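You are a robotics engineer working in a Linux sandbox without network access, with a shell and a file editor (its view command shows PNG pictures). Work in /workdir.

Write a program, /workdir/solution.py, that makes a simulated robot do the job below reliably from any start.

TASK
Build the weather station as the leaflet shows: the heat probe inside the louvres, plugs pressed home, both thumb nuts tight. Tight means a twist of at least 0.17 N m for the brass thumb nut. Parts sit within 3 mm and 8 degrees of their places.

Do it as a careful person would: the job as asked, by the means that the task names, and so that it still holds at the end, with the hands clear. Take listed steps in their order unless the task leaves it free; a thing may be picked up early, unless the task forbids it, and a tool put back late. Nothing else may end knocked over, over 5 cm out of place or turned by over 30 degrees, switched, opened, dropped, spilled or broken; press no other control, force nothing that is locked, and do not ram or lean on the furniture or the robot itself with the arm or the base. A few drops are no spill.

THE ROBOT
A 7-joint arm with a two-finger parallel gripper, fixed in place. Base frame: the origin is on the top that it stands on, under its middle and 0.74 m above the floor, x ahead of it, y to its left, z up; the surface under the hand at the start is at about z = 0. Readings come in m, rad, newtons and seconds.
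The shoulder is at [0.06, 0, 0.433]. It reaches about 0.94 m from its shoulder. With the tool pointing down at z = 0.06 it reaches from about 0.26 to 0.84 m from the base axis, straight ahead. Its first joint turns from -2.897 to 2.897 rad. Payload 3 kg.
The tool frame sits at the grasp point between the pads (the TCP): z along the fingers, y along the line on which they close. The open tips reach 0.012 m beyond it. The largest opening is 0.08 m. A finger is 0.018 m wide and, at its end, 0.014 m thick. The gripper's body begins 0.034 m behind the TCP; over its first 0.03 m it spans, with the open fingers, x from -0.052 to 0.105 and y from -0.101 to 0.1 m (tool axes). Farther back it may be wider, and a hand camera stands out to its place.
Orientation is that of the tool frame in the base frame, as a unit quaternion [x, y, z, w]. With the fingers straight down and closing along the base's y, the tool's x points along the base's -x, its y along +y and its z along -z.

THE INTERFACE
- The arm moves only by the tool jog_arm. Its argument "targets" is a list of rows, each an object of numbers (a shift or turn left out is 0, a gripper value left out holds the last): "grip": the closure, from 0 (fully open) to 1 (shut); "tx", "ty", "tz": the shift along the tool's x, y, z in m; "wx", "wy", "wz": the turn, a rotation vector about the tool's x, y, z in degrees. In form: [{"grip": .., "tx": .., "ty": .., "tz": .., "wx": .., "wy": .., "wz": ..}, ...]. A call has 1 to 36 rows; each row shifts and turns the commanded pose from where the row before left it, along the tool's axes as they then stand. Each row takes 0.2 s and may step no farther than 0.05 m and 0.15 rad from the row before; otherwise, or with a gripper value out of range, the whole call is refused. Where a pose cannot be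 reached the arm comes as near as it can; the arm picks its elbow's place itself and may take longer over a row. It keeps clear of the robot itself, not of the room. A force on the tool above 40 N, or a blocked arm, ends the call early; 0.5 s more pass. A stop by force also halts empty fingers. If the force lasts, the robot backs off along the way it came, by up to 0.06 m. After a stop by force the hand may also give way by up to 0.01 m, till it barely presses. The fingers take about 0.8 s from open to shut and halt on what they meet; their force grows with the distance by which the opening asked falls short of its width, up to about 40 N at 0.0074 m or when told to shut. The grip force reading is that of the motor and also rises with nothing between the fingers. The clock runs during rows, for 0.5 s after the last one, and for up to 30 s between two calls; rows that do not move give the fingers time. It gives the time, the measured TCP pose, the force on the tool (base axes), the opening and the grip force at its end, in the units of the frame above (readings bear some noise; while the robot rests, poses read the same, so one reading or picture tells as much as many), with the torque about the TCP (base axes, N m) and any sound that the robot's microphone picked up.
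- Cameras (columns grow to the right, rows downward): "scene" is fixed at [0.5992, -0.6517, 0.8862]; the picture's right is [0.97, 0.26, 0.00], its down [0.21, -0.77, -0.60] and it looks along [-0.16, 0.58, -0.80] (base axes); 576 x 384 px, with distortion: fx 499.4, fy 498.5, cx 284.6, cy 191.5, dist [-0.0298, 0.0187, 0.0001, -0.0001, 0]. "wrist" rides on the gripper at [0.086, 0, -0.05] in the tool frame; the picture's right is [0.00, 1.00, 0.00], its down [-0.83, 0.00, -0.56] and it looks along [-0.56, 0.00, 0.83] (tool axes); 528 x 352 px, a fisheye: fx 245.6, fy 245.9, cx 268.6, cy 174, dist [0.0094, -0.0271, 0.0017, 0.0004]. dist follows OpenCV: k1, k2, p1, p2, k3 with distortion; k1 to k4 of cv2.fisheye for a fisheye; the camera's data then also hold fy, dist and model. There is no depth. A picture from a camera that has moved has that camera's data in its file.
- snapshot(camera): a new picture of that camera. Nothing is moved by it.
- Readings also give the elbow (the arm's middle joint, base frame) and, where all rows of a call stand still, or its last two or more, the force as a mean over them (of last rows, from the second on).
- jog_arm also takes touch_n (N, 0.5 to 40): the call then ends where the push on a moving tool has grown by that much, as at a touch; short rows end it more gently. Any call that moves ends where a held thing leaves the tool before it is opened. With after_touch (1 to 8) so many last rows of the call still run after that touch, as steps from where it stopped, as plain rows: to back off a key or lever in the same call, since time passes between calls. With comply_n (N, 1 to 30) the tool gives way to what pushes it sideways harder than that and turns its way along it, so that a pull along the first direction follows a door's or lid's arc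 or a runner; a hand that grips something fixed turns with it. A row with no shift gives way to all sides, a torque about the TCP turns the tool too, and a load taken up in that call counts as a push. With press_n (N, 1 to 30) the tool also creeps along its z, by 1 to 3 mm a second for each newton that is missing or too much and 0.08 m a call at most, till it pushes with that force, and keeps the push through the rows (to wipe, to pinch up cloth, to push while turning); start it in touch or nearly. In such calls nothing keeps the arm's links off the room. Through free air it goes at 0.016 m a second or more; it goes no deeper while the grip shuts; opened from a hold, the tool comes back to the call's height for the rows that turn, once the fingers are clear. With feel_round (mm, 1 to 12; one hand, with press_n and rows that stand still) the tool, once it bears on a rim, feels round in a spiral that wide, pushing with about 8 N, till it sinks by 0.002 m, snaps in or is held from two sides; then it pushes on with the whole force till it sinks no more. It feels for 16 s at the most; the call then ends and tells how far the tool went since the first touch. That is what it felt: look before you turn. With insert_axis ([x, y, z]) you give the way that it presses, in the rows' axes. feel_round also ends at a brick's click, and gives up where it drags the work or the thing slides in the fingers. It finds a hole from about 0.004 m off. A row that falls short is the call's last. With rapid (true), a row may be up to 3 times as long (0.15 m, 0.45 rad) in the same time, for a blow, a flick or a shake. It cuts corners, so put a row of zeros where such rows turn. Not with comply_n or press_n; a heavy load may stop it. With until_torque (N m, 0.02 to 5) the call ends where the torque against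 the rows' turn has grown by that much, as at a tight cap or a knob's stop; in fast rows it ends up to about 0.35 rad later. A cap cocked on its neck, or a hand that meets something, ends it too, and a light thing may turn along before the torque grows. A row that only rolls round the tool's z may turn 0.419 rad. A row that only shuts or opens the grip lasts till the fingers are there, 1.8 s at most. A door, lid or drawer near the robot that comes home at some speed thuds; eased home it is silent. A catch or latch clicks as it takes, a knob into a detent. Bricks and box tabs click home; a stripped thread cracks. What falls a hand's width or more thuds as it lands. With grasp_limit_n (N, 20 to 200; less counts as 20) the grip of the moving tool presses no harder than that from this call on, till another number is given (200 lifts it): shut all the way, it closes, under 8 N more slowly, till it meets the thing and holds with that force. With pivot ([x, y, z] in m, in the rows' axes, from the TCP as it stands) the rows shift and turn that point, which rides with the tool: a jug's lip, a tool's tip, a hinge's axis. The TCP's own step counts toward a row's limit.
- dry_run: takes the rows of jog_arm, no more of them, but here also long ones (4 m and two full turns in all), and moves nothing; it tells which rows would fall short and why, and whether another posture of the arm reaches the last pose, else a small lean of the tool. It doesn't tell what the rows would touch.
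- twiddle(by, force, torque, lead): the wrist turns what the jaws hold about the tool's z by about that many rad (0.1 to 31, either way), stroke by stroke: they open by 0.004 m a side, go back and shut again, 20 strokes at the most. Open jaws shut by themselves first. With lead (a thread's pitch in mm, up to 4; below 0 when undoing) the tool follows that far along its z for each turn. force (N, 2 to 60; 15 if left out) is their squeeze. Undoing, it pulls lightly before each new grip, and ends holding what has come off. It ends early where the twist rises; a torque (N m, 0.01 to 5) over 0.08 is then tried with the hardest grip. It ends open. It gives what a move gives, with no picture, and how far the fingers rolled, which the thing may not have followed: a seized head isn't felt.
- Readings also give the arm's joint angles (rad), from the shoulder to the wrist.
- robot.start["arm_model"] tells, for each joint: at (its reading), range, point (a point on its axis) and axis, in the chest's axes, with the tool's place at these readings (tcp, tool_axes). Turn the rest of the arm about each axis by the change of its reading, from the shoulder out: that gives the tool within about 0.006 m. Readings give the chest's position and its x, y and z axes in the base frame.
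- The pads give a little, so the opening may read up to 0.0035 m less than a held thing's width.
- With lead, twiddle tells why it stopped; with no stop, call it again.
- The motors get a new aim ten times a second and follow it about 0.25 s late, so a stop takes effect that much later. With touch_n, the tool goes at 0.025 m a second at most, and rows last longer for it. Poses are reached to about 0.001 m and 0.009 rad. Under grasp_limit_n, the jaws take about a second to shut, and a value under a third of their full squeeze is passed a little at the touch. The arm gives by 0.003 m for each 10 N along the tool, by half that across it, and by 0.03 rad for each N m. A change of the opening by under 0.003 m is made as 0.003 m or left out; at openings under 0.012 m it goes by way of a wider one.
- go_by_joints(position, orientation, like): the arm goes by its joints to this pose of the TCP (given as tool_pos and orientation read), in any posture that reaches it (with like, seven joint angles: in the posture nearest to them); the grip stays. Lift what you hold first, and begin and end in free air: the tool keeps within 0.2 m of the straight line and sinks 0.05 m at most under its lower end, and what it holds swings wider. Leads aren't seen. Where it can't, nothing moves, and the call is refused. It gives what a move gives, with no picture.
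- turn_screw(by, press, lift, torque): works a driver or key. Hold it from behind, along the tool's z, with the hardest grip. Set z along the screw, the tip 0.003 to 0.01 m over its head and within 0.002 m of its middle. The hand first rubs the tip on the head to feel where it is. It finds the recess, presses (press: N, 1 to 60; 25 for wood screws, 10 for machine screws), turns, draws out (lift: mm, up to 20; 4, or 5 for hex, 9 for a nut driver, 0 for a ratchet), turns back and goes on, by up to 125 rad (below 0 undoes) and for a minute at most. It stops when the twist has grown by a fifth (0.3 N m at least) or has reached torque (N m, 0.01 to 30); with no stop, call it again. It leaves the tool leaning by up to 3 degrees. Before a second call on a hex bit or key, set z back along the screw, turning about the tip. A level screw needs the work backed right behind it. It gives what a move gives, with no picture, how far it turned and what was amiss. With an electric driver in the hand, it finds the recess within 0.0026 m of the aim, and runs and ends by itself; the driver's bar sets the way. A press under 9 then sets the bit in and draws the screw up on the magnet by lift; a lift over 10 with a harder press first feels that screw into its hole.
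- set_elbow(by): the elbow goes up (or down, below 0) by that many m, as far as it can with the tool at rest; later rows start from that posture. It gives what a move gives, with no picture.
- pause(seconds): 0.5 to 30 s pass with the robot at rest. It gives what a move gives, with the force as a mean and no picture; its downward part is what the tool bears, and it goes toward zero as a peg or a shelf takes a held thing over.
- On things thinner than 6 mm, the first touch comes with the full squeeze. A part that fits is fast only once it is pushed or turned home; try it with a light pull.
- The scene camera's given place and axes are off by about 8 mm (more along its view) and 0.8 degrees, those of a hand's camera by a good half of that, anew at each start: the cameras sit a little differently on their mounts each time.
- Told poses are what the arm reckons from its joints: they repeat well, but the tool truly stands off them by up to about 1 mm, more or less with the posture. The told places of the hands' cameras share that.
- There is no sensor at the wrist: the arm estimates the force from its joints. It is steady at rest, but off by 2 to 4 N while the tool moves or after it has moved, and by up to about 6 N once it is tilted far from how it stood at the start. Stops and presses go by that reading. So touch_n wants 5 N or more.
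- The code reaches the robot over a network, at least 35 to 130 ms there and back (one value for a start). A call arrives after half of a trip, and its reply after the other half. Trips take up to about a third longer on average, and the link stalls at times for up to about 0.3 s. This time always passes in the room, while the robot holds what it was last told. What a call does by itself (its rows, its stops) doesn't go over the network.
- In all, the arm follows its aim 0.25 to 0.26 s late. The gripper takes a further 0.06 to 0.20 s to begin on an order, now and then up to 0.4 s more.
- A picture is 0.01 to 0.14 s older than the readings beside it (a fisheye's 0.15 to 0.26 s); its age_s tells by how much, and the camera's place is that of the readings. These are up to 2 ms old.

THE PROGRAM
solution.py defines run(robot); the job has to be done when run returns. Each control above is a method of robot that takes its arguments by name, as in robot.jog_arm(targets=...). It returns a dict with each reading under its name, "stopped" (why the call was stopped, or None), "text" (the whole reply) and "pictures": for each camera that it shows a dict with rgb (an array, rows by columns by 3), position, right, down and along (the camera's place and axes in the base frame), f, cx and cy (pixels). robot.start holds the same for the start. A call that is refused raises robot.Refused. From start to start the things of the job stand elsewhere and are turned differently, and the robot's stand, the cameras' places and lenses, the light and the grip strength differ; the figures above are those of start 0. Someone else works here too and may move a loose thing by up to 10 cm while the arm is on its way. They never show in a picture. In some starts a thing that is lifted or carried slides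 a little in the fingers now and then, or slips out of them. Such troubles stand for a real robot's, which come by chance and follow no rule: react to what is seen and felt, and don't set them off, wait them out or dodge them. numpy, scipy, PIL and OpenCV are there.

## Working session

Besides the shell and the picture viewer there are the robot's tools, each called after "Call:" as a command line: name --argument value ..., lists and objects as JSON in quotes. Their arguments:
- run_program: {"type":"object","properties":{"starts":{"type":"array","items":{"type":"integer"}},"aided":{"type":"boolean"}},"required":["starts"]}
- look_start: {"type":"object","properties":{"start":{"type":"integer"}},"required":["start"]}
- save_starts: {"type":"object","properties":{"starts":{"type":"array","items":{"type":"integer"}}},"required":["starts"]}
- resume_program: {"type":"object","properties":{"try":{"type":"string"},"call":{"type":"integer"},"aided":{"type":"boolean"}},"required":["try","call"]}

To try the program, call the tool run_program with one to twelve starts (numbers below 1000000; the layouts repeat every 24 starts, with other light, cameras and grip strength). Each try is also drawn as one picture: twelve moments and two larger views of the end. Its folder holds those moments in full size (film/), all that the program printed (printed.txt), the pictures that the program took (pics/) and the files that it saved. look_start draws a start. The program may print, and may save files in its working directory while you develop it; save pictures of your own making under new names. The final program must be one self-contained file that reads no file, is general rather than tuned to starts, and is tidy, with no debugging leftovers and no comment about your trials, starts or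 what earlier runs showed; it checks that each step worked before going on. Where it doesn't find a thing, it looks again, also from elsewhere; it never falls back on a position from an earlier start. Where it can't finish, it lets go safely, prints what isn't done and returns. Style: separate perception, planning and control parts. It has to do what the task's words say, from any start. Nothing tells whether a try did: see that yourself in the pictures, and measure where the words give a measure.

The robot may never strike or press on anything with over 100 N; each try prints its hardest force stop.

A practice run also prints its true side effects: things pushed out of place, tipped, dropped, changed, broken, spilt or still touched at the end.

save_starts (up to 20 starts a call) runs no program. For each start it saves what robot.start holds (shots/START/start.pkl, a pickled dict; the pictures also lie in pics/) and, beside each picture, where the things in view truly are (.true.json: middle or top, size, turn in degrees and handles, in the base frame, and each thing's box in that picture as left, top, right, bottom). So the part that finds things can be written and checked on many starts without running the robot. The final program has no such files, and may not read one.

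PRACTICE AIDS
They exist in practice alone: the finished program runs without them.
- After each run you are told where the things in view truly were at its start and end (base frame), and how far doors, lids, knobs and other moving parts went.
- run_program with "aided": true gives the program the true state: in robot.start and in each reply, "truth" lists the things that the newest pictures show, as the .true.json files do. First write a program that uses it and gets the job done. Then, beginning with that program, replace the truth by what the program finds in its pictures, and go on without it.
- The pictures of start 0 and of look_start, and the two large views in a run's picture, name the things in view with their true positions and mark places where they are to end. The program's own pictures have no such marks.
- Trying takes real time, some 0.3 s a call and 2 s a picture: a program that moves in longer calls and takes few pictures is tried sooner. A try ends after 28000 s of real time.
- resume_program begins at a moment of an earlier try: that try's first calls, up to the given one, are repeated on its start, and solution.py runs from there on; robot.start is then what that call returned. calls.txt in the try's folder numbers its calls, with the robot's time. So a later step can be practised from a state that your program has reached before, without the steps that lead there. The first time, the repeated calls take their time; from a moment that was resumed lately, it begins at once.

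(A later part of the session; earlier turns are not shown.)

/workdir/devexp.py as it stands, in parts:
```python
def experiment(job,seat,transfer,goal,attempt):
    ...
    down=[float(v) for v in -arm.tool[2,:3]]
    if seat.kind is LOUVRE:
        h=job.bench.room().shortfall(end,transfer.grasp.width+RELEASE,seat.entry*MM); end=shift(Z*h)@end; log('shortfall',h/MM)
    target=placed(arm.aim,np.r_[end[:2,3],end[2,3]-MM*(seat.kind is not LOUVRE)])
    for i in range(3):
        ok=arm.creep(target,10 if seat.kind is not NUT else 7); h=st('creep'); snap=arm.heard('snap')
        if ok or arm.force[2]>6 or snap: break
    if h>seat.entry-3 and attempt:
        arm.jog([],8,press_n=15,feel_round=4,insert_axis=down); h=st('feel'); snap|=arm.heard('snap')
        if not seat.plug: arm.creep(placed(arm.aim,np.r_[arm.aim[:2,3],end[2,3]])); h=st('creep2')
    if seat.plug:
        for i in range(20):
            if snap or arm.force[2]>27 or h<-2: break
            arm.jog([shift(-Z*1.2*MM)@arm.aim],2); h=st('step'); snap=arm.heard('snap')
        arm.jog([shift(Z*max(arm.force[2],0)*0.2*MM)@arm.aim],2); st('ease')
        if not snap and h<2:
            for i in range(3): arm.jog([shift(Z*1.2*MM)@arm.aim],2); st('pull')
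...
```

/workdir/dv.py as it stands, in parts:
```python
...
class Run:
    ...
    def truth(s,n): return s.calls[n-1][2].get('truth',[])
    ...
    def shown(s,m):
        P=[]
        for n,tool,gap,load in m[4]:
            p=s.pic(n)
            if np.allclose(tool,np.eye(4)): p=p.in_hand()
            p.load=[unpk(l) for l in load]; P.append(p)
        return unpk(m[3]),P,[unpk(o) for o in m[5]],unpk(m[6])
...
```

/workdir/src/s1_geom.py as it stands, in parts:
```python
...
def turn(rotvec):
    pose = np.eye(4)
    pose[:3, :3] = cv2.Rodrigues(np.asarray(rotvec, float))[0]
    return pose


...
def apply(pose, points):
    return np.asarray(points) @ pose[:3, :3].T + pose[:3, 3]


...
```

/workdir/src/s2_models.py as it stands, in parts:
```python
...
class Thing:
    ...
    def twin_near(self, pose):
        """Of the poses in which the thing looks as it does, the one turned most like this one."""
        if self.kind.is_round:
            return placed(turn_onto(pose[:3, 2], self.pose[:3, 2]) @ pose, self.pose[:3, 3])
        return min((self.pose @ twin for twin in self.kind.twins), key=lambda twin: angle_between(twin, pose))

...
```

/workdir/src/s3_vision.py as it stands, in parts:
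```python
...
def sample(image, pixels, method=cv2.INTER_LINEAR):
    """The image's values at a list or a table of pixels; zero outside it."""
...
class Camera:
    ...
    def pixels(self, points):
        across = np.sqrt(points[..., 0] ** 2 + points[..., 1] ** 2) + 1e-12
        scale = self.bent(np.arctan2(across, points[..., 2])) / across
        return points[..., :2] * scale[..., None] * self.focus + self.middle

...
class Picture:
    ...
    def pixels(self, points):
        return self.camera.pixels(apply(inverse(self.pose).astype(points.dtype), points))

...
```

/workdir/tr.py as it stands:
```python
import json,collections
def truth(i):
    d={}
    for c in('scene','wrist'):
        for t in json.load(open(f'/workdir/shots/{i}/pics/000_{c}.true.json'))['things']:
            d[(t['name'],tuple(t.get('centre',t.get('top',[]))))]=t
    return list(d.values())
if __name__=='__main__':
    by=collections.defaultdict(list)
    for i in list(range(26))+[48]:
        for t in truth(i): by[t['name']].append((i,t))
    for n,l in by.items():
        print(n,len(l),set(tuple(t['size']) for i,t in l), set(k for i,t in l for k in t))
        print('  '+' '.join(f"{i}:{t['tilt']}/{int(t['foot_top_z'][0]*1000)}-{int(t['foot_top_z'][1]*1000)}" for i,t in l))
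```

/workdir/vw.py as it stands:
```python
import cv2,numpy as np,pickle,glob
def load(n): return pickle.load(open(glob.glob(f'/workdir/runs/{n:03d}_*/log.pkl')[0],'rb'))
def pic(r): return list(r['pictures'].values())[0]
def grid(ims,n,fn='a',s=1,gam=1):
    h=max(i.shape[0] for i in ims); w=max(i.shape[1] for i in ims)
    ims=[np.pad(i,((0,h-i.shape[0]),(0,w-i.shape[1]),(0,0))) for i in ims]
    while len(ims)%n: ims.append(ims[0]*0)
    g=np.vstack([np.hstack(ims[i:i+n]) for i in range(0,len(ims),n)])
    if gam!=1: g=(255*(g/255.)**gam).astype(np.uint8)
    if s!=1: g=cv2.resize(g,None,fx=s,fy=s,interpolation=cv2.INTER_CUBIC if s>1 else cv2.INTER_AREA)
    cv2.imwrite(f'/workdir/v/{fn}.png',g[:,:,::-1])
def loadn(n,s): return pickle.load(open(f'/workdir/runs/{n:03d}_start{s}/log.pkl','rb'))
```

```bash
cd /workdir && sed -n 1,140p runs/015_start7/log.txt | cut -c1-170
```

```text
3 4s base [0.52 -0.2] [1.2 -3.1 1.8 -0.6 0.4 0.]
25 42s calib 11 [2.6 -0.7 1.6 -0.2 -0.1 -0.2] [-1.4 2.2 -0. -0.1 0. 0.2]
25 42s find 0.66 screen roof 1.01 T d=[0.3 -0.8 0.4] yaw 0.1 tilt 1.0/0 foot 6.6/6
25 42s find 0.66 screen louvre 1.05 T d=[0. -0.4 -0.1] yaw 0.0 tilt 0.9/0 foot 5.7/6
25 42s find 0.66 screen louvre 1.04 T d=[-0.1 0.3 0.2] yaw -0.1 tilt 0.8/0 foot 6.2/6
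25 42s find 0.66 screen louvre 0.97 T d=[1.1 -1.2 0.5] yaw 0.2 tilt 0.1/0 foot 6.9/6
25 42s find 0.66 screen louvre 0.91 T d=[0.5 -1.6 0.1] yaw 0.0 tilt 0.8/0 foot 0.1/0
25 42s find 0.66 screen louvre 0.58 T d=[-0.4 2.5 -1.7] yaw 1.4 tilt 2.4/5 foot -0.0/-1
25 42s find 0.66 cell pack 1.11 T d=[0.9 -1.5 0.3] yaw 0.4 tilt 0.1/0 foot 0.3/0
25 42s find 0.66 heat probe 0.82 T d=[1.1 -0.6 -0.9] yaw 0.2 tilt 0.1/0 foot 6.8/7
25 42s find 0.66 cross arm 0.77 T d=[0.7 -0.2 -0.6] yaw 0.2 tilt 0.1/0 foot 7.0/7
25 42s find 0.66 solar panel 1.02 
25 42s find 0.66 logger board 0.83 T d=[0.6 -0.6 -3.3] yaw 0.4 tilt 0.1/0 foot 4.1/7
25 42s find 0.66 wind vane 0.84 T d=[0.6 0.7 -0.9] yaw -1.1 tilt 0.6/0 foot 5.0/6
25 42s find 0.66 thumb nut 1.22 T d=[0.9 -1.4 -0.9] yaw -0.2 tilt 0.6/0 foot -0.8/0
25 42s find 0.66 thumb nut 1.19 T d=[0.9 -0.7 -1.2] yaw 0.4 tilt 0.3/0 foot -1.1/0
25 42s find 0.66 cup wheel 0.82 T d=[14.6 6.2 -0.7] yaw -0.4 tilt 0.2/0 foot 5.3/6
25 42s find 0.66 stub aerial 0.76 
25 42s find 0.66 smoke sniffer 0.56 T d=[1.6 -0.4 -1.3] yaw -7.1 tilt 0.4/0 foot 4.6/6
25 42s find 0.66 radio module 0.69 T d=[-0.8 0.5 1.6] yaw -0.5 tilt 0.4/0 foot 7.8/6
25 42s find 0.50 screen louvre 0.58 T d=[-0.4 2.5 -1.7] yaw 1.4 tilt 2.4/5 foot -0.0/-1
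25 42s find 0.50 smoke sniffer 0.56 T d=[1.6 -0.4 -1.3] yaw -7.1 tilt 0.4/0 foot 4.6/6
25 42s ===== 0 smoke sniffer real 197 cpu 78
25 42s plan 180 cost 1.65 w 19 open 31 head -75 pitch 10 at [0. 0. 17.]
29 77s AB 0.99 [-1.9 -3. 1.2 -0.3 -1.1 0.] T d=[-1.9 0.3 -0.1] yaw -4.9 tilt 0.9/0 foot 5.7/6
34 83s C 0.86 [0.1 -0. 0.2 0.3 -0.3 -0.] T d=[-1.9 0.1 0.1] yaw -6.5 tilt 1.1/0 foot 6.0/6
38 87s shut 18.10 [-0.05 -0.57 -0.15]
39 90s lifted 18.10 [0.21 -1.01 -0.8] None
40 90s held 0.50 [-0.1 -0.1 -0.1 -1.5 0.1 -0.2]
46 102s base 0.63 [1. -1.4 0.4 -0. -0.1 -0.1]
46 102s held 0.62 [-0. 0. -0. -0.4 0. -0.1]
48 106s base 0.61 [0.2 -0.4 0.2 0.1 0.1 0.1]
48 106s held 0.63 [0.1 0. -0. -0.3 0. -0.]
51 110s  hover [-0.3 -0.2 13.2] F [-0.8 1.1 0.2] 
52 111s  creep [0.5 0.5 8.7] F [-1. -0.7 -0.3] ['stops so far: 1, the hardest at 40 N', 'stopped in row 3: the force on the tool passed its limit at 40 N (the readings ar
53 112s  creep [0.4 0.5 8.3] F [-2.4 0.7 3.5] ['stops so far: 1, the hardest at 40 N', 'stopped in row 3: the force on the tool changed by as much as was asked']
54 113s  creep [0.4 0.5 7.4] F [-0.1 0.6 0.6] ['stops so far: 1, the hardest at 40 N', 'stopped in row 2: the force on the tool changed by as much as was asked']
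55 114s  step [0.1 0.3 6.9] F [0. 0.3 0.7] ['stops so far: 1, the hardest at 40 N']
56 115s  step [-0.2 0.4 6.4] F [-0.7 0.6 1.] ['stops so far: 1, the hardest at 40 N']
57 117s  step [-0.3 0.9 5.7] F [-3.3 2.2 3.5] ['stops so far: 1, the hardest at 40 N']
58 118s  step [-0.2 0.8 5.6] F [-3.2 2. 6.5] ['stops so far: 1, the hardest at 40 N']
59 119s  step [-0.6 0.9 2.5] F [-4.2 3.7 3.7] ['stops so far: 1, the hardest at 40 N']
60 120s  step [-0.8 0.7 0.6] F [-3.3 3.6 2.8] ['stops so far: 1, the hardest at 40 N']
61 121s  step [-0.8 0.7 -0.3] F [-2.9 1.8 2.7] ['stops so far: 1, the hardest at 40 N']
62 123s  step [-0.8 0.7 -0.5] F [-3.2 1.6 4.6] ['stops so far: 1, the hardest at 40 N']
63 124s  step [-0.6 0.7 -0.8] F [-4.1 1.4 8.1] ['stops so far: 1, the hardest at 40 N']
64 125s  step [-0.6 0.6 -1.] F [-4.9 1.8 11.] ['stops so far: 1, the hardest at 40 N']
65 126s  ~ ['heard: snap']
65 126s  step [-0.8 0.4 -2.1] F [-5.9 2.6 11.8] ['heard: snap', 'stops so far: 1, the hardest at 40 N']
66 128s  ease [-0.8 0.4 -2.] F [-5. 2.5 5.7] ['stops so far: 1, the hardest at 40 N']
67 129s released ['stops so far: 1, the hardest at 40 N']
69 132s base 0.58 [0.2 -0.4 -0. 0.1 0. 0.2]
69 132s after [0.54 0.58] [0.4 0.1 1.1 0. 0.8 -0.] T d=[-0.5 -2.3 -0.9] yaw -4.5 tilt 0.0/0 foot 16.0/17
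69 132s ===== 1 heat probe real 306 cpu 82
69 132s plan 280 cost 2.02 w 14 open 26 head 90 pitch 40 at [0. 0. 35.]
73 146s AB 1.04 [0.6 -0.4 -0.9 0.1 -0.3 0.] T d=[1.2 -1.3 -1.8] yaw 0.3 tilt 0.3/0 foot 5.9/7
78 152s C 1.10 [0.5 0.2 0.6 0. 0.2 -0.] T d=[1.6 -1.5 -1.2] yaw 0.2 tilt 0.1/0 foot 6.4/7
82 157s shut 13.20 [0.43 2.3 1.5]
83 159s lifted 13.20 [-0.48 1.18 1.29] None
84 159s held 0.70 [1.2 0. 0.5 -0.3 0.4 -0.3]
88 166s base 0.58 [-1.8 1.5 -0.6 0.2 0.1 0.2]
88 166s held 0.75 [-0.3 -0.1 0.3 0.1 0.4 0.1]
90 170s base 0.63 [-0.3 0.5 0.3 -0.1 0.1 -0.1]
90 170s held 0.77 [-0.3 -0. 0.2 0. 0.2 0.]
93 174s  hover [-0. 0.1 12.6] F [1.6 -0. -1.6] ['stops so far: 1, the hardest at 40 N']
94 175s  creep [0.8 0.1 0.2] F [3.5 1. 3.] ['stops so far: 1, the hardest at 40 N']
95 176s  step [0.7 0. -0.] F [3.6 1.3 6.4] ['stops so far: 1, the hardest at 40 N']
96 178s  step [0.7 0.1 -0.2] F [3.2 0.7 10.2] ['stops so far: 1, the hardest at 40 N']
97 179s  step [0.7 0.2 -0.3] F [3.4 0.4 13.6] ['stops so far: 1, the hardest at 40 N']
98 180s  ~ ['heard: snap']
98 180s  step [0.7 0.1 -0.9] F [2.8 -0.2 14.2] ['heard: snap', 'stops so far: 1, the hardest at 40 N']
99 181s  ease [0.7 0.2 -0.9] F [3.6 1.1 6.] ['stops so far: 1, the hardest at 40 N']
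100 183s released ['stops so far: 1, the hardest at 40 N']
102 186s base 0.59 [-0.3 0.1 0.1 -0.1 0.1 0.]
102 186s after [0.65 0.57] [0.3 -0.2 -1.3 -0.6 1.3 0.] T d=[-0.6 0.5 -0.7] yaw 0.6 tilt 0.2/0 foot 17.0/17
102 186s ===== 2 logger board real 376 cpu 92
102 186s plan 21 cost 0.83 w 52 open 64 head -0 pitch 10 at [0. 0. 20.]
106 194s AB 0.95 [1.1 0.5 2.9 0.1 0.4 -0.3] T d=[1.7 -1. -0.3] yaw 0.1 tilt 0.5/0 foot 7.0/7
111 200s C 0.89 [-0. 0. 0.2 -0.1 0.1 -0.] T d=[1.7 -1. -0.1] yaw 0.1 tilt 0.6/0 foot 7.2/7
115 205s shut 51.10 [-0.18 0.38 1.25]
116 207s lifted 51.10 [0.44 0.35 -1.13] None
117 207s held 0.51 [0.9 0. 1.1 -0.1 2.2 0.]
121 212s base 0.53 [2.1 -0. 0.8 -0.2 -0.1 -0.3]
121 212s held 0.57 [0.4 -0. -0. 0.1 -2.7 0.3]
123 216s base 0.56 [0.2 0.1 -0.1 -0.1 -0.1 0.]
123 216s held 0.55 [0.1 -0. -0.1 0.3 -0.3 0.4]
126 219s  hover [-0.6 -0.1 11.3] F [-0.2 0.9 -0.3] ['stops so far: 1, the hardest at 40 N']
127 220s  creep [-1.2 -0.1 5.8] F [0.1 1.3 1.1] ['stops so far: 1, the hardest at 40 N', 'stopped in row 3: the force on the tool changed by as much as was asked']
128 222s  creep [-0.9 0. 1.2] F [-1.3 0.5 0.9] ['stops so far: 1, the hardest at 40 N', 'stopped in row 3: the force on the tool changed by as much as was asked']
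129 223s  creep [-0.8 0. 0.9] F [-3.6 1.5 5.1] ['stops so far: 1, the hardest at 40 N']
130 224s  step [-0.7 -0. 0.7] F [-4.5 1.3 8.3] ['stops so far: 1, the hardest at 40 N']
131 225s  step [-0.7 0. 0.7] F [-5.6 0.8 11.4] ['stops so far: 1, the hardest at 40 N']
132 227s  step [-0.7 0. 0.6] F [-6.5 0.4 14.4] ['stops so far: 1, the hardest at 40 N']
133 228s  ~ ['heard: snap']
133 228s  step [-0.9 0.3 0.1] F [-7.2 -0.7 19.5] ['heard: snap', 'stops so far: 1, the hardest at 40 N']
134 229s  ease [-1. 0.2 0.1] F [-3.8 1.6 8.] ['stops so far: 1, the hardest at 40 N']
135 230s released ['stops so far: 1, the hardest at 40 N']
137 234s base 0.54 [0.5 -0. -1.1 0.1 0. -0.1]
137 234s after [0.63 0.39] [-0.6 0. 1.7 0.3 -0.1 0.6] T d=[1.2 -0.9 -1.1] yaw 0.2 tilt 0.2/0 foot 17.2/18
137 234s ===== 3 cell pack real 440 cpu 95
137 234s plan 3 cost 2.68 w 44 open 56 head -0 pitch 40 at [7. 0. 20.]
141 241s AB 1.01 [0.5 0.8 -0. -0. -6.4 -0.2] T d=[1.6 -0.9 0.3] yaw 0.2 tilt 6.5/0 foot -1.0/0
146 248s C 1.02 [-0.2 0.2 -0.4 0.2 0.2 -0.1] T d=[1.5 -0.7 -0.2] yaw 0.1 tilt 6.3/0 foot -1.5/0
150 252s shut 43.40 [1.27 0.06 1.28]
151 254s lifted 43.40 [0.61 0.21 -0.37] None
152 254s held 0.66 [0.9 -0. 0.7 -0.3 2.2 0.1]
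156 260s base 0.61 [-0.3 -1.1 -0.3 0. -0.1 0.2]
156 260s held 0.73 [-0.3 0. 0.2 -0.2 5.1 -0.3]
158 263s base 0.61 [0.1 0.1 0.4 0.1 -0.1 -0.]
158 263s held 0.73 [-0.3 -0. 0.1 0.3 2.4 0.3]
161 267s  hover [0.4 0.1 9.8] F [-1.8 1.2 0.6] ['stops so far: 1, the hardest at 40 N']
162 268s  creep [1.9 0.6 5.9] F [-1.2 0.4 3.6] ['stops so far: 1, the hardest at 40 N', 'stopped in row 4: the force on the tool changed by as much as was asked']
163 269s  creep [1.9 0.5 5.9] F [-1.5 0.6 3.7] ['stops so far: 1, the hardest at 40 N', 'stopped in row 3: the force on the tool changed by as much as was asked']
164 270s  creep [1.9 0.4 5.9] F [-1.6 0.2 3.] ['stops so far: 1, the hardest at 40 N', 'stopped in row 3: the force on the tool changed by as much as was asked']
165 272s  step [2. 0.4 5.8] F [-2.1 0.3 4.7] ['stops so far: 1, the hardest at 40 N']
166 273s  step [2.1 0.5 5.7] F [-2.9 0.2 8.1] ['stops so far: 1, the hardest at 40 N']
167 274s  step [2.4 0.6 5.7] F [-3.9 -0.3 11.2] ['stops so far: 1, the hardest at 40 N']
168 275s  step [2.1 0.5 5.6] F [-5. -0.7 14.3] ['stops so far: 1, the hardest at 40 N']
169 276s  step [2.4 0.6 5.5] F [-5.7 0.1 19.4] ['stops so far: 1, the hardest at 40 N']
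170 278s  step [2.7 0.6 5.5] F [-6.6 -0.3 22.5] ['stops so far: 1, the hardest at 40 N']
171 279s  step [3.1 1.1 5.6] F [-6.4 -2. 25.3] ['stops so far: 1, the hardest at 40 N']
172 280s  step [3.4 1.3 5.6] F [-7.3 -2.5 28.4] ['stops so far: 1, the hardest at 40 N']
173 281s  ease [3.5 1.3 5.8] F [-0.9 1.4 12.5] ['stops so far: 1, the hardest at 40 N']
175 283s base 0.65 [0.4 0.4 0.4 -0.1 0. 0.2]
175 283s held 0.69 [-0.1 0.1 -0.1 0.5 1.1 -0.2]
178 286s  hover [0.4 0.5 9.9] F [-0.4 0.6 -0.1] ['stops so far: 1, the hardest at 40 N']
179 288s  creep [-1.1 -0.3 0.7] F [-0.6 2.1 3.] ['stops so far: 1, the hardest at 40 N', 'stopped in row 4: the force on the tool changed by as much as was asked']
180 289s  creep [-0.9 -0.2 0.3] F [-5.5 0.9 7.8] ['stops so far: 1, the hardest at 40 N']
181 290s  step [-0.9 -0.1 0.2] F [-6.3 0.3 9.1] ['stops so far: 1, the hardest at 40 N']
182 291s  step [-1.1 0.2 -0.4] F [-6.9 0.1 11.5] ['stops so far: 1, the hardest at 40 N']
183 293s  step [-0.5 0.2 -0.9] F [-5.2 0.4 13.6] ['stops so far: 1, the hardest at 40 N']
184 294s  step [0.3 0.2 -1.7] F [-3.8 0.2 14.2] ['stops so far: 1, the hardest at 40 N']
185 295s  step [0.4 0.3 -1.9] F [-5.9 -0.8 16.9] ['stops so far: 1, the hardest at 40 N']
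186 296s  step [0.6 0.4 -2.] F [-6.2 0.1 21.3] ['stops so far: 1, the hardest at 40 N']
187 298s  step [0.6 0.5 -2.1] F [-8. -0.6 25.6] ['stops so far: 1, the hardest at 40 N']
188 299s  ease [0.6 0.4 -1.8] F [-2.6 1.7 10.8] ['stops so far: 1, the hardest at 40 N']
189 300s  pull [0.5 0.3 -1.7] F [-1.3 2.2 7.5] ['stops so far: 1, the hardest at 40 N']
190 301s  pull [0.4 -0.2 -1.6] F [-0.3 1.3 4.4] ['stops so far: 1, the hardest at 40 N']
191 302s  pull [0. -0.2 -0.9] F [-0.3 0.4 0.7] ['stops so far: 1, the hardest at 40 N']
193 306s released ['stops so far: 1, the hardest at 40 N']
```

```bash
cd /workdir && python lg.py 15 7 4 10 | cut -c1-1300; echo; B=1 python lg.py 15 2 13 17 | cut -c1-1100
```

```text
195 308s ===== 4 radio module; plan 6 cost 1.72 w 18 open 30 head -0 pitch 10 at [0 0 20]; 199 AB .96 [-.8 -1 -1.5 .6 -1.6 .3]; C .94 T d=[-1.7 -.6 .4] tilt 2.0/0; shut 17.10; held .59 [1.1 -.2 .7 .2 .8 .6]; base .53 [-.4 .4 .3 -.1]; 214 host .68 [.1 0 .3 .2 -.3 .2]; held .66 [-.1 .1 .2 .2 1.2 .2]; base .51 [0 0 .4 0]; 216 host .61 [0 .2 .5 .4 -.6 .2]; held .61 [-.1 0 .4 -.1 1.6 0] hover(-.4,.5) 9.5/-0 creep(-1,.1) 3/-1! creep(-1,.2) 2.9/10! s 2.9/4 s 2.9/6 s 2.8/9 s 2.5/13 s 2/15 s 1.7/16 s -1.3/12 snap, ease -1.2/6; released; base .51 [.2 0 -.3 -.1]; 232 after [.65 -.06] [.2 -.1 .8 -.1 1.7 1] T d=[1.3 -1.2 -1.2] tilt .1/2
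232 367s ===== 5 screen louvre; plan 271 cost 1.74 w 56 open 68 head -0 pitch 0 at [0 0 14]; 236 AB .94 [-.3 3.4 2.1 1 2.8 -.9]; C .82 T d=[-3.1 .2 .8] tilt 5.1/5; shut 55.30; held .70 [.7 0 .6 -.1 -.3 -.9]; base .48 [-.2 .1 .1 0]; held .80 [0 0 0 -.1 -.1 0]; base .49 [0 0 -.1 0]; held .79 [0 0 0 0 0 0] hover(-.3,-.2) 105.8/0; shortfall 50.68 creep(-.5,.2) 51/1; released; base .57 [.4 0 -.7 .1]; 261 after [.58 .37] [-1.3 0 4.6 -.5 -1.8 -.5] T d=[1.6 -1 -.1] tilt .1/0
261 421s ===== 6 screen louvre; plan 210 cost 1.45 w 56 open 68 head -0 pitch 0 at [0 0 14]; 265 AB 1.04 [.5 .9 -.2 -.5 .5 -.1]; C .91 T d=[-.2 1.4 -.2] tilt .1/0; shut 55.20; held .82 [-.4 0 -.2 -1.2 -.1 0]; base .48 [-.2 -.3 0 -.2]; held .76 [0 0 0 0 0 0]; base .52 [0 0 .2 0]; held .75 [0 0 0 0 0 0] hover(-.1,-.3) 90.9/-0; shortfall 35.90 creep(-.8,.3) 35.5/1; released; base .60 [.1 .4 .1 .1]; 289 after [.7 .52] [.4 -.4 .3 -.6 0 .4] T d=[1.7 .3 .2] tilt .1/0
289 465s ===== 7 screen louvre; plan 139 cost 2.19 w 56 open 68 head -0 pitch 20 at [0 0 14]; 293 AB 1.06 [1.4 -.1 0 -.6 -.5 .2]; C .99 T d=[.9 -.5 -.4] tilt .1/0; shut 55.20; held .83 [1.6 0 -.3 1 .2 .5]; base .50 [.1 -.3 .5 .1]; held .79 [-.1 0 .1 0 -.1 0]; base .43 [0 .1 .3 .1]; held .80 [0 0 0 0 0 0] hover(.3,-.3) 75.6/0; shortfall 32.60 creep(-.8,-.1) 32.7/3; released; base .55 [.1 -.3 -1.5 -.2]; 317 after [.77 .07] [-.4 -.2 -.1 -.3 0 -.6] T d=[1.5 -1.3 -.5] tilt .1/0
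317 507s ===== 8 screen louvre; plan 31 cost 2.31 w 56 open 68 head -0 pitch 30 at [-34 0 14]; 321 AB .55 [-.5 -.3 -.6 -.6 -.7 -.3]; C .67 T d=[1.2 -1.7 -.6] tilt .1/0; shut 55.60; held .85 [2 .1 .7 -.3 .3 0]; base lost [.12 .22]; base .15 [0 5.2 0 3.9]; held .82 [-.1 0 .2 -.2 0 -.1]; base lost [.25 .08]; base .22 [2 .1 -1.2 -.3]; held .83 [0 0 0 .1 0 .1] hover(.4,-.3) 60.7/1; shortfall 6.55 creep(-1,.5) 7/2; released; base .49 [-.1 -.1 0 -.1]; 345 after [.81 .7] [-.5 -.2 -.2 .2 .3 0] T d=[.4 -.3 -.4] tilt .1/0
345 547s ===== 9 screen louvre; plan 12 cost 2.35 w 56 open 68 head -0 pitch 10 at [-34 0 14]; 349 AB .91 [1 2.1 -.8 .1 0 0]; C .74 T d=[-.6 2.1 -.7] tilt .1/0; shut 55.60; held .72 [-.4 -.5 -.4 -1.8 .5 .7]; base .59 [-.4 .2 .8 0]; held .73 [.2 0 -.1 0 0 -.1]; base .58 [0 0 .2 0]; held .73 [0 0 0 0 0 0] hover(-.4,.5) 46.6/0; shortfall .00 creep(-.8,0) -.1/2; released; base .51 [.4 .3 -.7 .1]; 373 after [.75 .05] [.3 -.4 .3 -.3 -.2 .1] T d=[1.7 -.1 -.2] tilt .2/0
373 590s ===== 10 screen roof; plan 10 cost 1.29 w 20 open 32 head 90 pitch 20 at [0 0 27]; 375 AB 1.14 [-1.2 .9 -.8 -.5 .4 .1]; C 1.02 T d=[-.1 1.7 .2] tilt .3/0; shut 19.30; held .76 [-1.1 0 .2 0 1 0]; base .59 [-1.9 -.3 1.2 .2]; held .74 [-.1 0 .1 0 0 0]; base .58 [-.2 -.1 -.7 0]; held .74 [0 0 0 0 0 0] hover(-.5,-.5) 30.8/-1 creep(.3,.5) -.1/3! creep(0,.4) -.2/3; released; base .57 [-.2 -.5 1 .1]; 400 after [.76 .14] [-.5 .3 -.8 -.5 -.2 -.2] T d=[-.6 -.2 1.1] tilt .2/0


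810 1225s ===== 13 solar panel; plan 5 cost 1.28 w 52 open 64 head 90 pitch 30 at [0 0 41] hover(-.8,.3) 15.5/1 creep(-.6,.9) 11.5/1! creep(-.2,.9) 11.4/3! creep(-.4,1) 11.4/2! s 11.4/2 s 11.3/4 s 11.2/7 s 11.1/9 s 11.1/14 s 11.1/17 s 11.1/19 s 11/22 s 11.1/25 s 11/27 ease 11.1/16 hover(-.7,-.1) 16.4/-1 creep(-.1,.6) 11.4/1! creep(-.6,.3) 11.3/2! creep(-0,.6) 11.2/1! feel(-3.3,4.5) -.7/7 s -.9/6 s -1/9 s -1.1/12 s -1.2/15 s -1.1/17 s -1.5/19 snap ease -1.5/9; 868 after [.75 .85] [-.5 .5 -1.6 -.7 -.6 -.4]
868 1304s ===== 14 stub aerial; plan 636 cost .76 w 8 open 20 head -0 pitch 20 at [0 0 52] hover(-.3,0) 13.8/0 creep(-.4,-.3) 1/6! s .9/4 s .7/7 s .6/10 s .5/12 s .4/14 s .2/16 s -.1/20 snap ease -.1/9; 904 after [.2 .56] [.8 -.8 .3 -1 .2 0]
904 1354s ===== 15 cross arm; plan 22 cost .30 w 14 open 26 head -0 pitch -0 at [0 0 39]; 923 host .58 [1.5 -2.4 -.5 .1 -.2 1.3]; 925 host .56 [.6 -.4 .4 .3 -1.3 .4] hover(.3,.3) 16.2/-1 creep(.5,.2) 2/7 s 1.7/12 s 1.6/14 s 1.5/16 s .6/17 snap ease .6/9; 937 after [.58 .57] [.2 .6 .7 1 .2 .1] T d=[.6 -.8 -.4] tilt .1/0
937 1396s ===== 16 wind vane; plan 116 cost .40 w 16 open 28 head -30 pitch 10 at [0 0 22]; 956 host .64 [-.3 -.5 -.2 0 .1 .6]; 958 host .67 [-.1 -.6 -1 -.2 .3 .5] hover(.9,-0) 14.6/0 creep(.4,-.4) 11.9/-0! creep(.7,-.2) 11.8/0! creep(.8,-.1) 11.8/1! s 11.8/3 s 11.8/6 s 11.7/8 s 11.7/13 s 11.7/15 s 11.7/17 s 11.3/20 s 10.6/19 s 9.2/19 s 3.2/16 s 2.7/11 s 2.6/11 s 2.2/14 s 1.6/16 s .9/19 s -.6/18 s -2.1/17 ease -2.1/8 pull -2/5 pull -2/3 pull -1.9/0; 989 after [.58 .82] [-.1 0 -1.2 0 .3 -.7] T d=[.7 -.1 1] tilt .1/0
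989 1466s ===== 17 cup wheel; plan 286 cost .57 w 16 open 28 head -0 pitch 10 at [0 0 26]; 1008 host .59 [.1 .6 -1.9 .6 .6 0]; 1010 host .60 [.1 .5 -3 .2 1.2 -.1] hover(-.3,.3) 14.8/0 creep(.1,-.4) -.4/4! creep(0,-.3) -.4/4 s -.4/7 s -.5/9 s -.5/12 s -.7/15 s -.8/17 s -.9/22 s -1/25 s -1.1/28 ease -1.1/11 pull -1.1/8 pull -1/6 pull -1/3; 1031 after [.61 .55] [-.7 .9 -2 .6 .6 4.7] T d=[-1.6 -.6 2.4] tilt .1/0; END real 2860 cpu 176
```

```bash
cd /workdir && cat > t20.py <<'E'
from dv import *
r=Run(15,2)
import collections
c=collections.Counter()
for n,k,x in r.calls+Run(15,7).calls+Run(15,1).calls+Run(15,4).calls:
    if x.get('stopped'): c[re.sub(r'\d+','N',x['stopped'])]+=1
    for l in x.get('text','').split('\n'):
        if l.strip() and not re.match(r'(stops so far|stopped|time_s|tool_pos|orientation|ft_force|moment|finger_gap|gripper_force|joint angles|elbow|chest)',l): c['T:'+re.sub(r'-?[\d.]+','N',l)[:260]]+=1
for k,v in c.most_common(): print(v,k)
print([x['text'] for n,k,x in r.calls if x.get('stopped')][0])
print([x['text'] for n,k,x in r.calls if k.get('feel_round')][0])
print(r.calls[60][2].keys())
E
python t20.py
```

```text
1931 T:joints allow a turn about the tool's z of: [N, N]
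1117 T:mean force: [N, N, N]
432 T:taken
91 stopped in row N: the force on the tool changed by as much as was asked; the commanded pose now lies on the row's line, as far along as the tool got
16 T:heard: snap
16 stopped in row N: the force on the tool passed its limit at N N (the readings are from after the stop); the commanded pose is now the measured one
8 stopped in row N: it sank and bears again, or is held from two sides; the commanded pose is now the measured one
8 T:the tool went since the first touch: [N, N, N]
8 T:fingers rolled: N
8 T:strokes: N
2 stopped in row N: the torque grew by the amount asked; the commanded pose is now the measured one
2 the twist at the wrist rose to the torque asked for
1 stopped in row N: the held thing left the tool; the commanded pose is now the measured one
1 T:heard: thud
time_s: 110.7
tool_pos: [0.4305, 0.2408, 0.045]
orientation: [0.704, -0.704, -0.064, -0.062]
ft_force: [1.5, 0.9, -0.5]
moment: [-0.13, 0.13, 0.06]
finger_gap: 0.0179
gripper_force: 31.7
joint angles: [0.188, 0.716, 0.183, 2.447, -0.623, -0.084, -0.623]
elbow: [0.321, 0.0651, 0.618]
joints allow a turn about the tool's z of: [4.189, -3.491]
chest position: [-0.0001, -0.0001, 0.4332]
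chest axes: [[1.0, 0.0, 0.0], [0.0, 1.0, 0.0], [0.0, 0.0, 1.0]]
stopped in row 3: the force on the tool changed by as much as was asked; the commanded pose now lies on the row's line, as far along as the tool got
time_s: 141.7
tool_pos: [0.4308, 0.2365, 0.0351]
orientation: [0.705, -0.703, -0.064, -0.066]
ft_force: [0.7, 0.1, 2.1]
mean force: [-0.4, -1.34, 7.65]
moment: [0.11, 0.05, 0.01]
finger_gap: 0.0182
gripper_force: 31.9
joint angles: [0.204, 0.745, 0.155, 2.436, -0.632, -0.115, -0.628]
elbow: [0.326, 0.0681, 0.6102]
joints allow a turn about the tool's z of: [4.363, -3.665]
the tool went since the first touch: [-0.0005, -0.0046, -0.0078]
chest position: [-0.0001, -0.0001, 0.4332]
chest axes: [[1.0, 0.0, 0.0], [0.0, 1.0, 0.0], [0.0, 0.0, 1.0]]
stopped in row 8: it sank and bears again, or is held from two sides; the commanded pose is now the measured one
dict_keys(['stopped', 'text', 'time_s', 'tool_pos', 'orientation', 'ft_force', 'mean force', 'moment', 'finger_gap', 'gripper_force', 'joint angles', 'elbow', "joints allow a turn about the tool's z of", 'chest position', 'chest axes', 'truth', 'pictures'])
```

```bash
cd /workdir && cat > t21.py <<'E'
from dv import *
ims=[]
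for d in sorted(glob.glob('runs/01[2345]_*')):
    if not os.path.exists(d+'/rec.pkl'): continue
    n,s=map(int,re.findall(r'\d+',d)); r=Run(n,s)
    g=[x['gripper_force'] for _,k,x in r.calls if x.get('gripper_force',0)>15]
    if g: print(n,s,np.median(g))
    if n==15:
      for m in r.shows:
        if m[2]=='AB' and m[3][0]=='cell pack':
            t,P,O,_=r.shown(m); u=[u for u in r.truth(m[1]) if 'cell' in u['name']][0]
            t=t.at(t.twin_near(turn(Z*u['yaw']*DEG)))
            for p in P:
                u_,v_=np.meshgrid(np.arange(-20,20,.2),np.arange(28,-28,-.2)); W=apply(t.pose,np.stack([u_,v_,0*u_+22],-1)*MM); ims.append(sample(p.rgb,p.pixels(W),cv2.INTER_CUBIC))
grid(ims,6)
E
python t21.py; ls v | head -30; ls *.png 2>/dev/null | head
```

```text
12 0 39.9
12 1 29.7
12 2 31.9
12 4 35.95
12 5 44.0
12 7 26.1
15 1 30.05
15 2 31.9
15 4 35.9
15 7 33.0
a.png
a0.png
a3.png
b.png
c.png
m0.png
m1.png
m2.png
m3.png
scene.png
wrist.png
```

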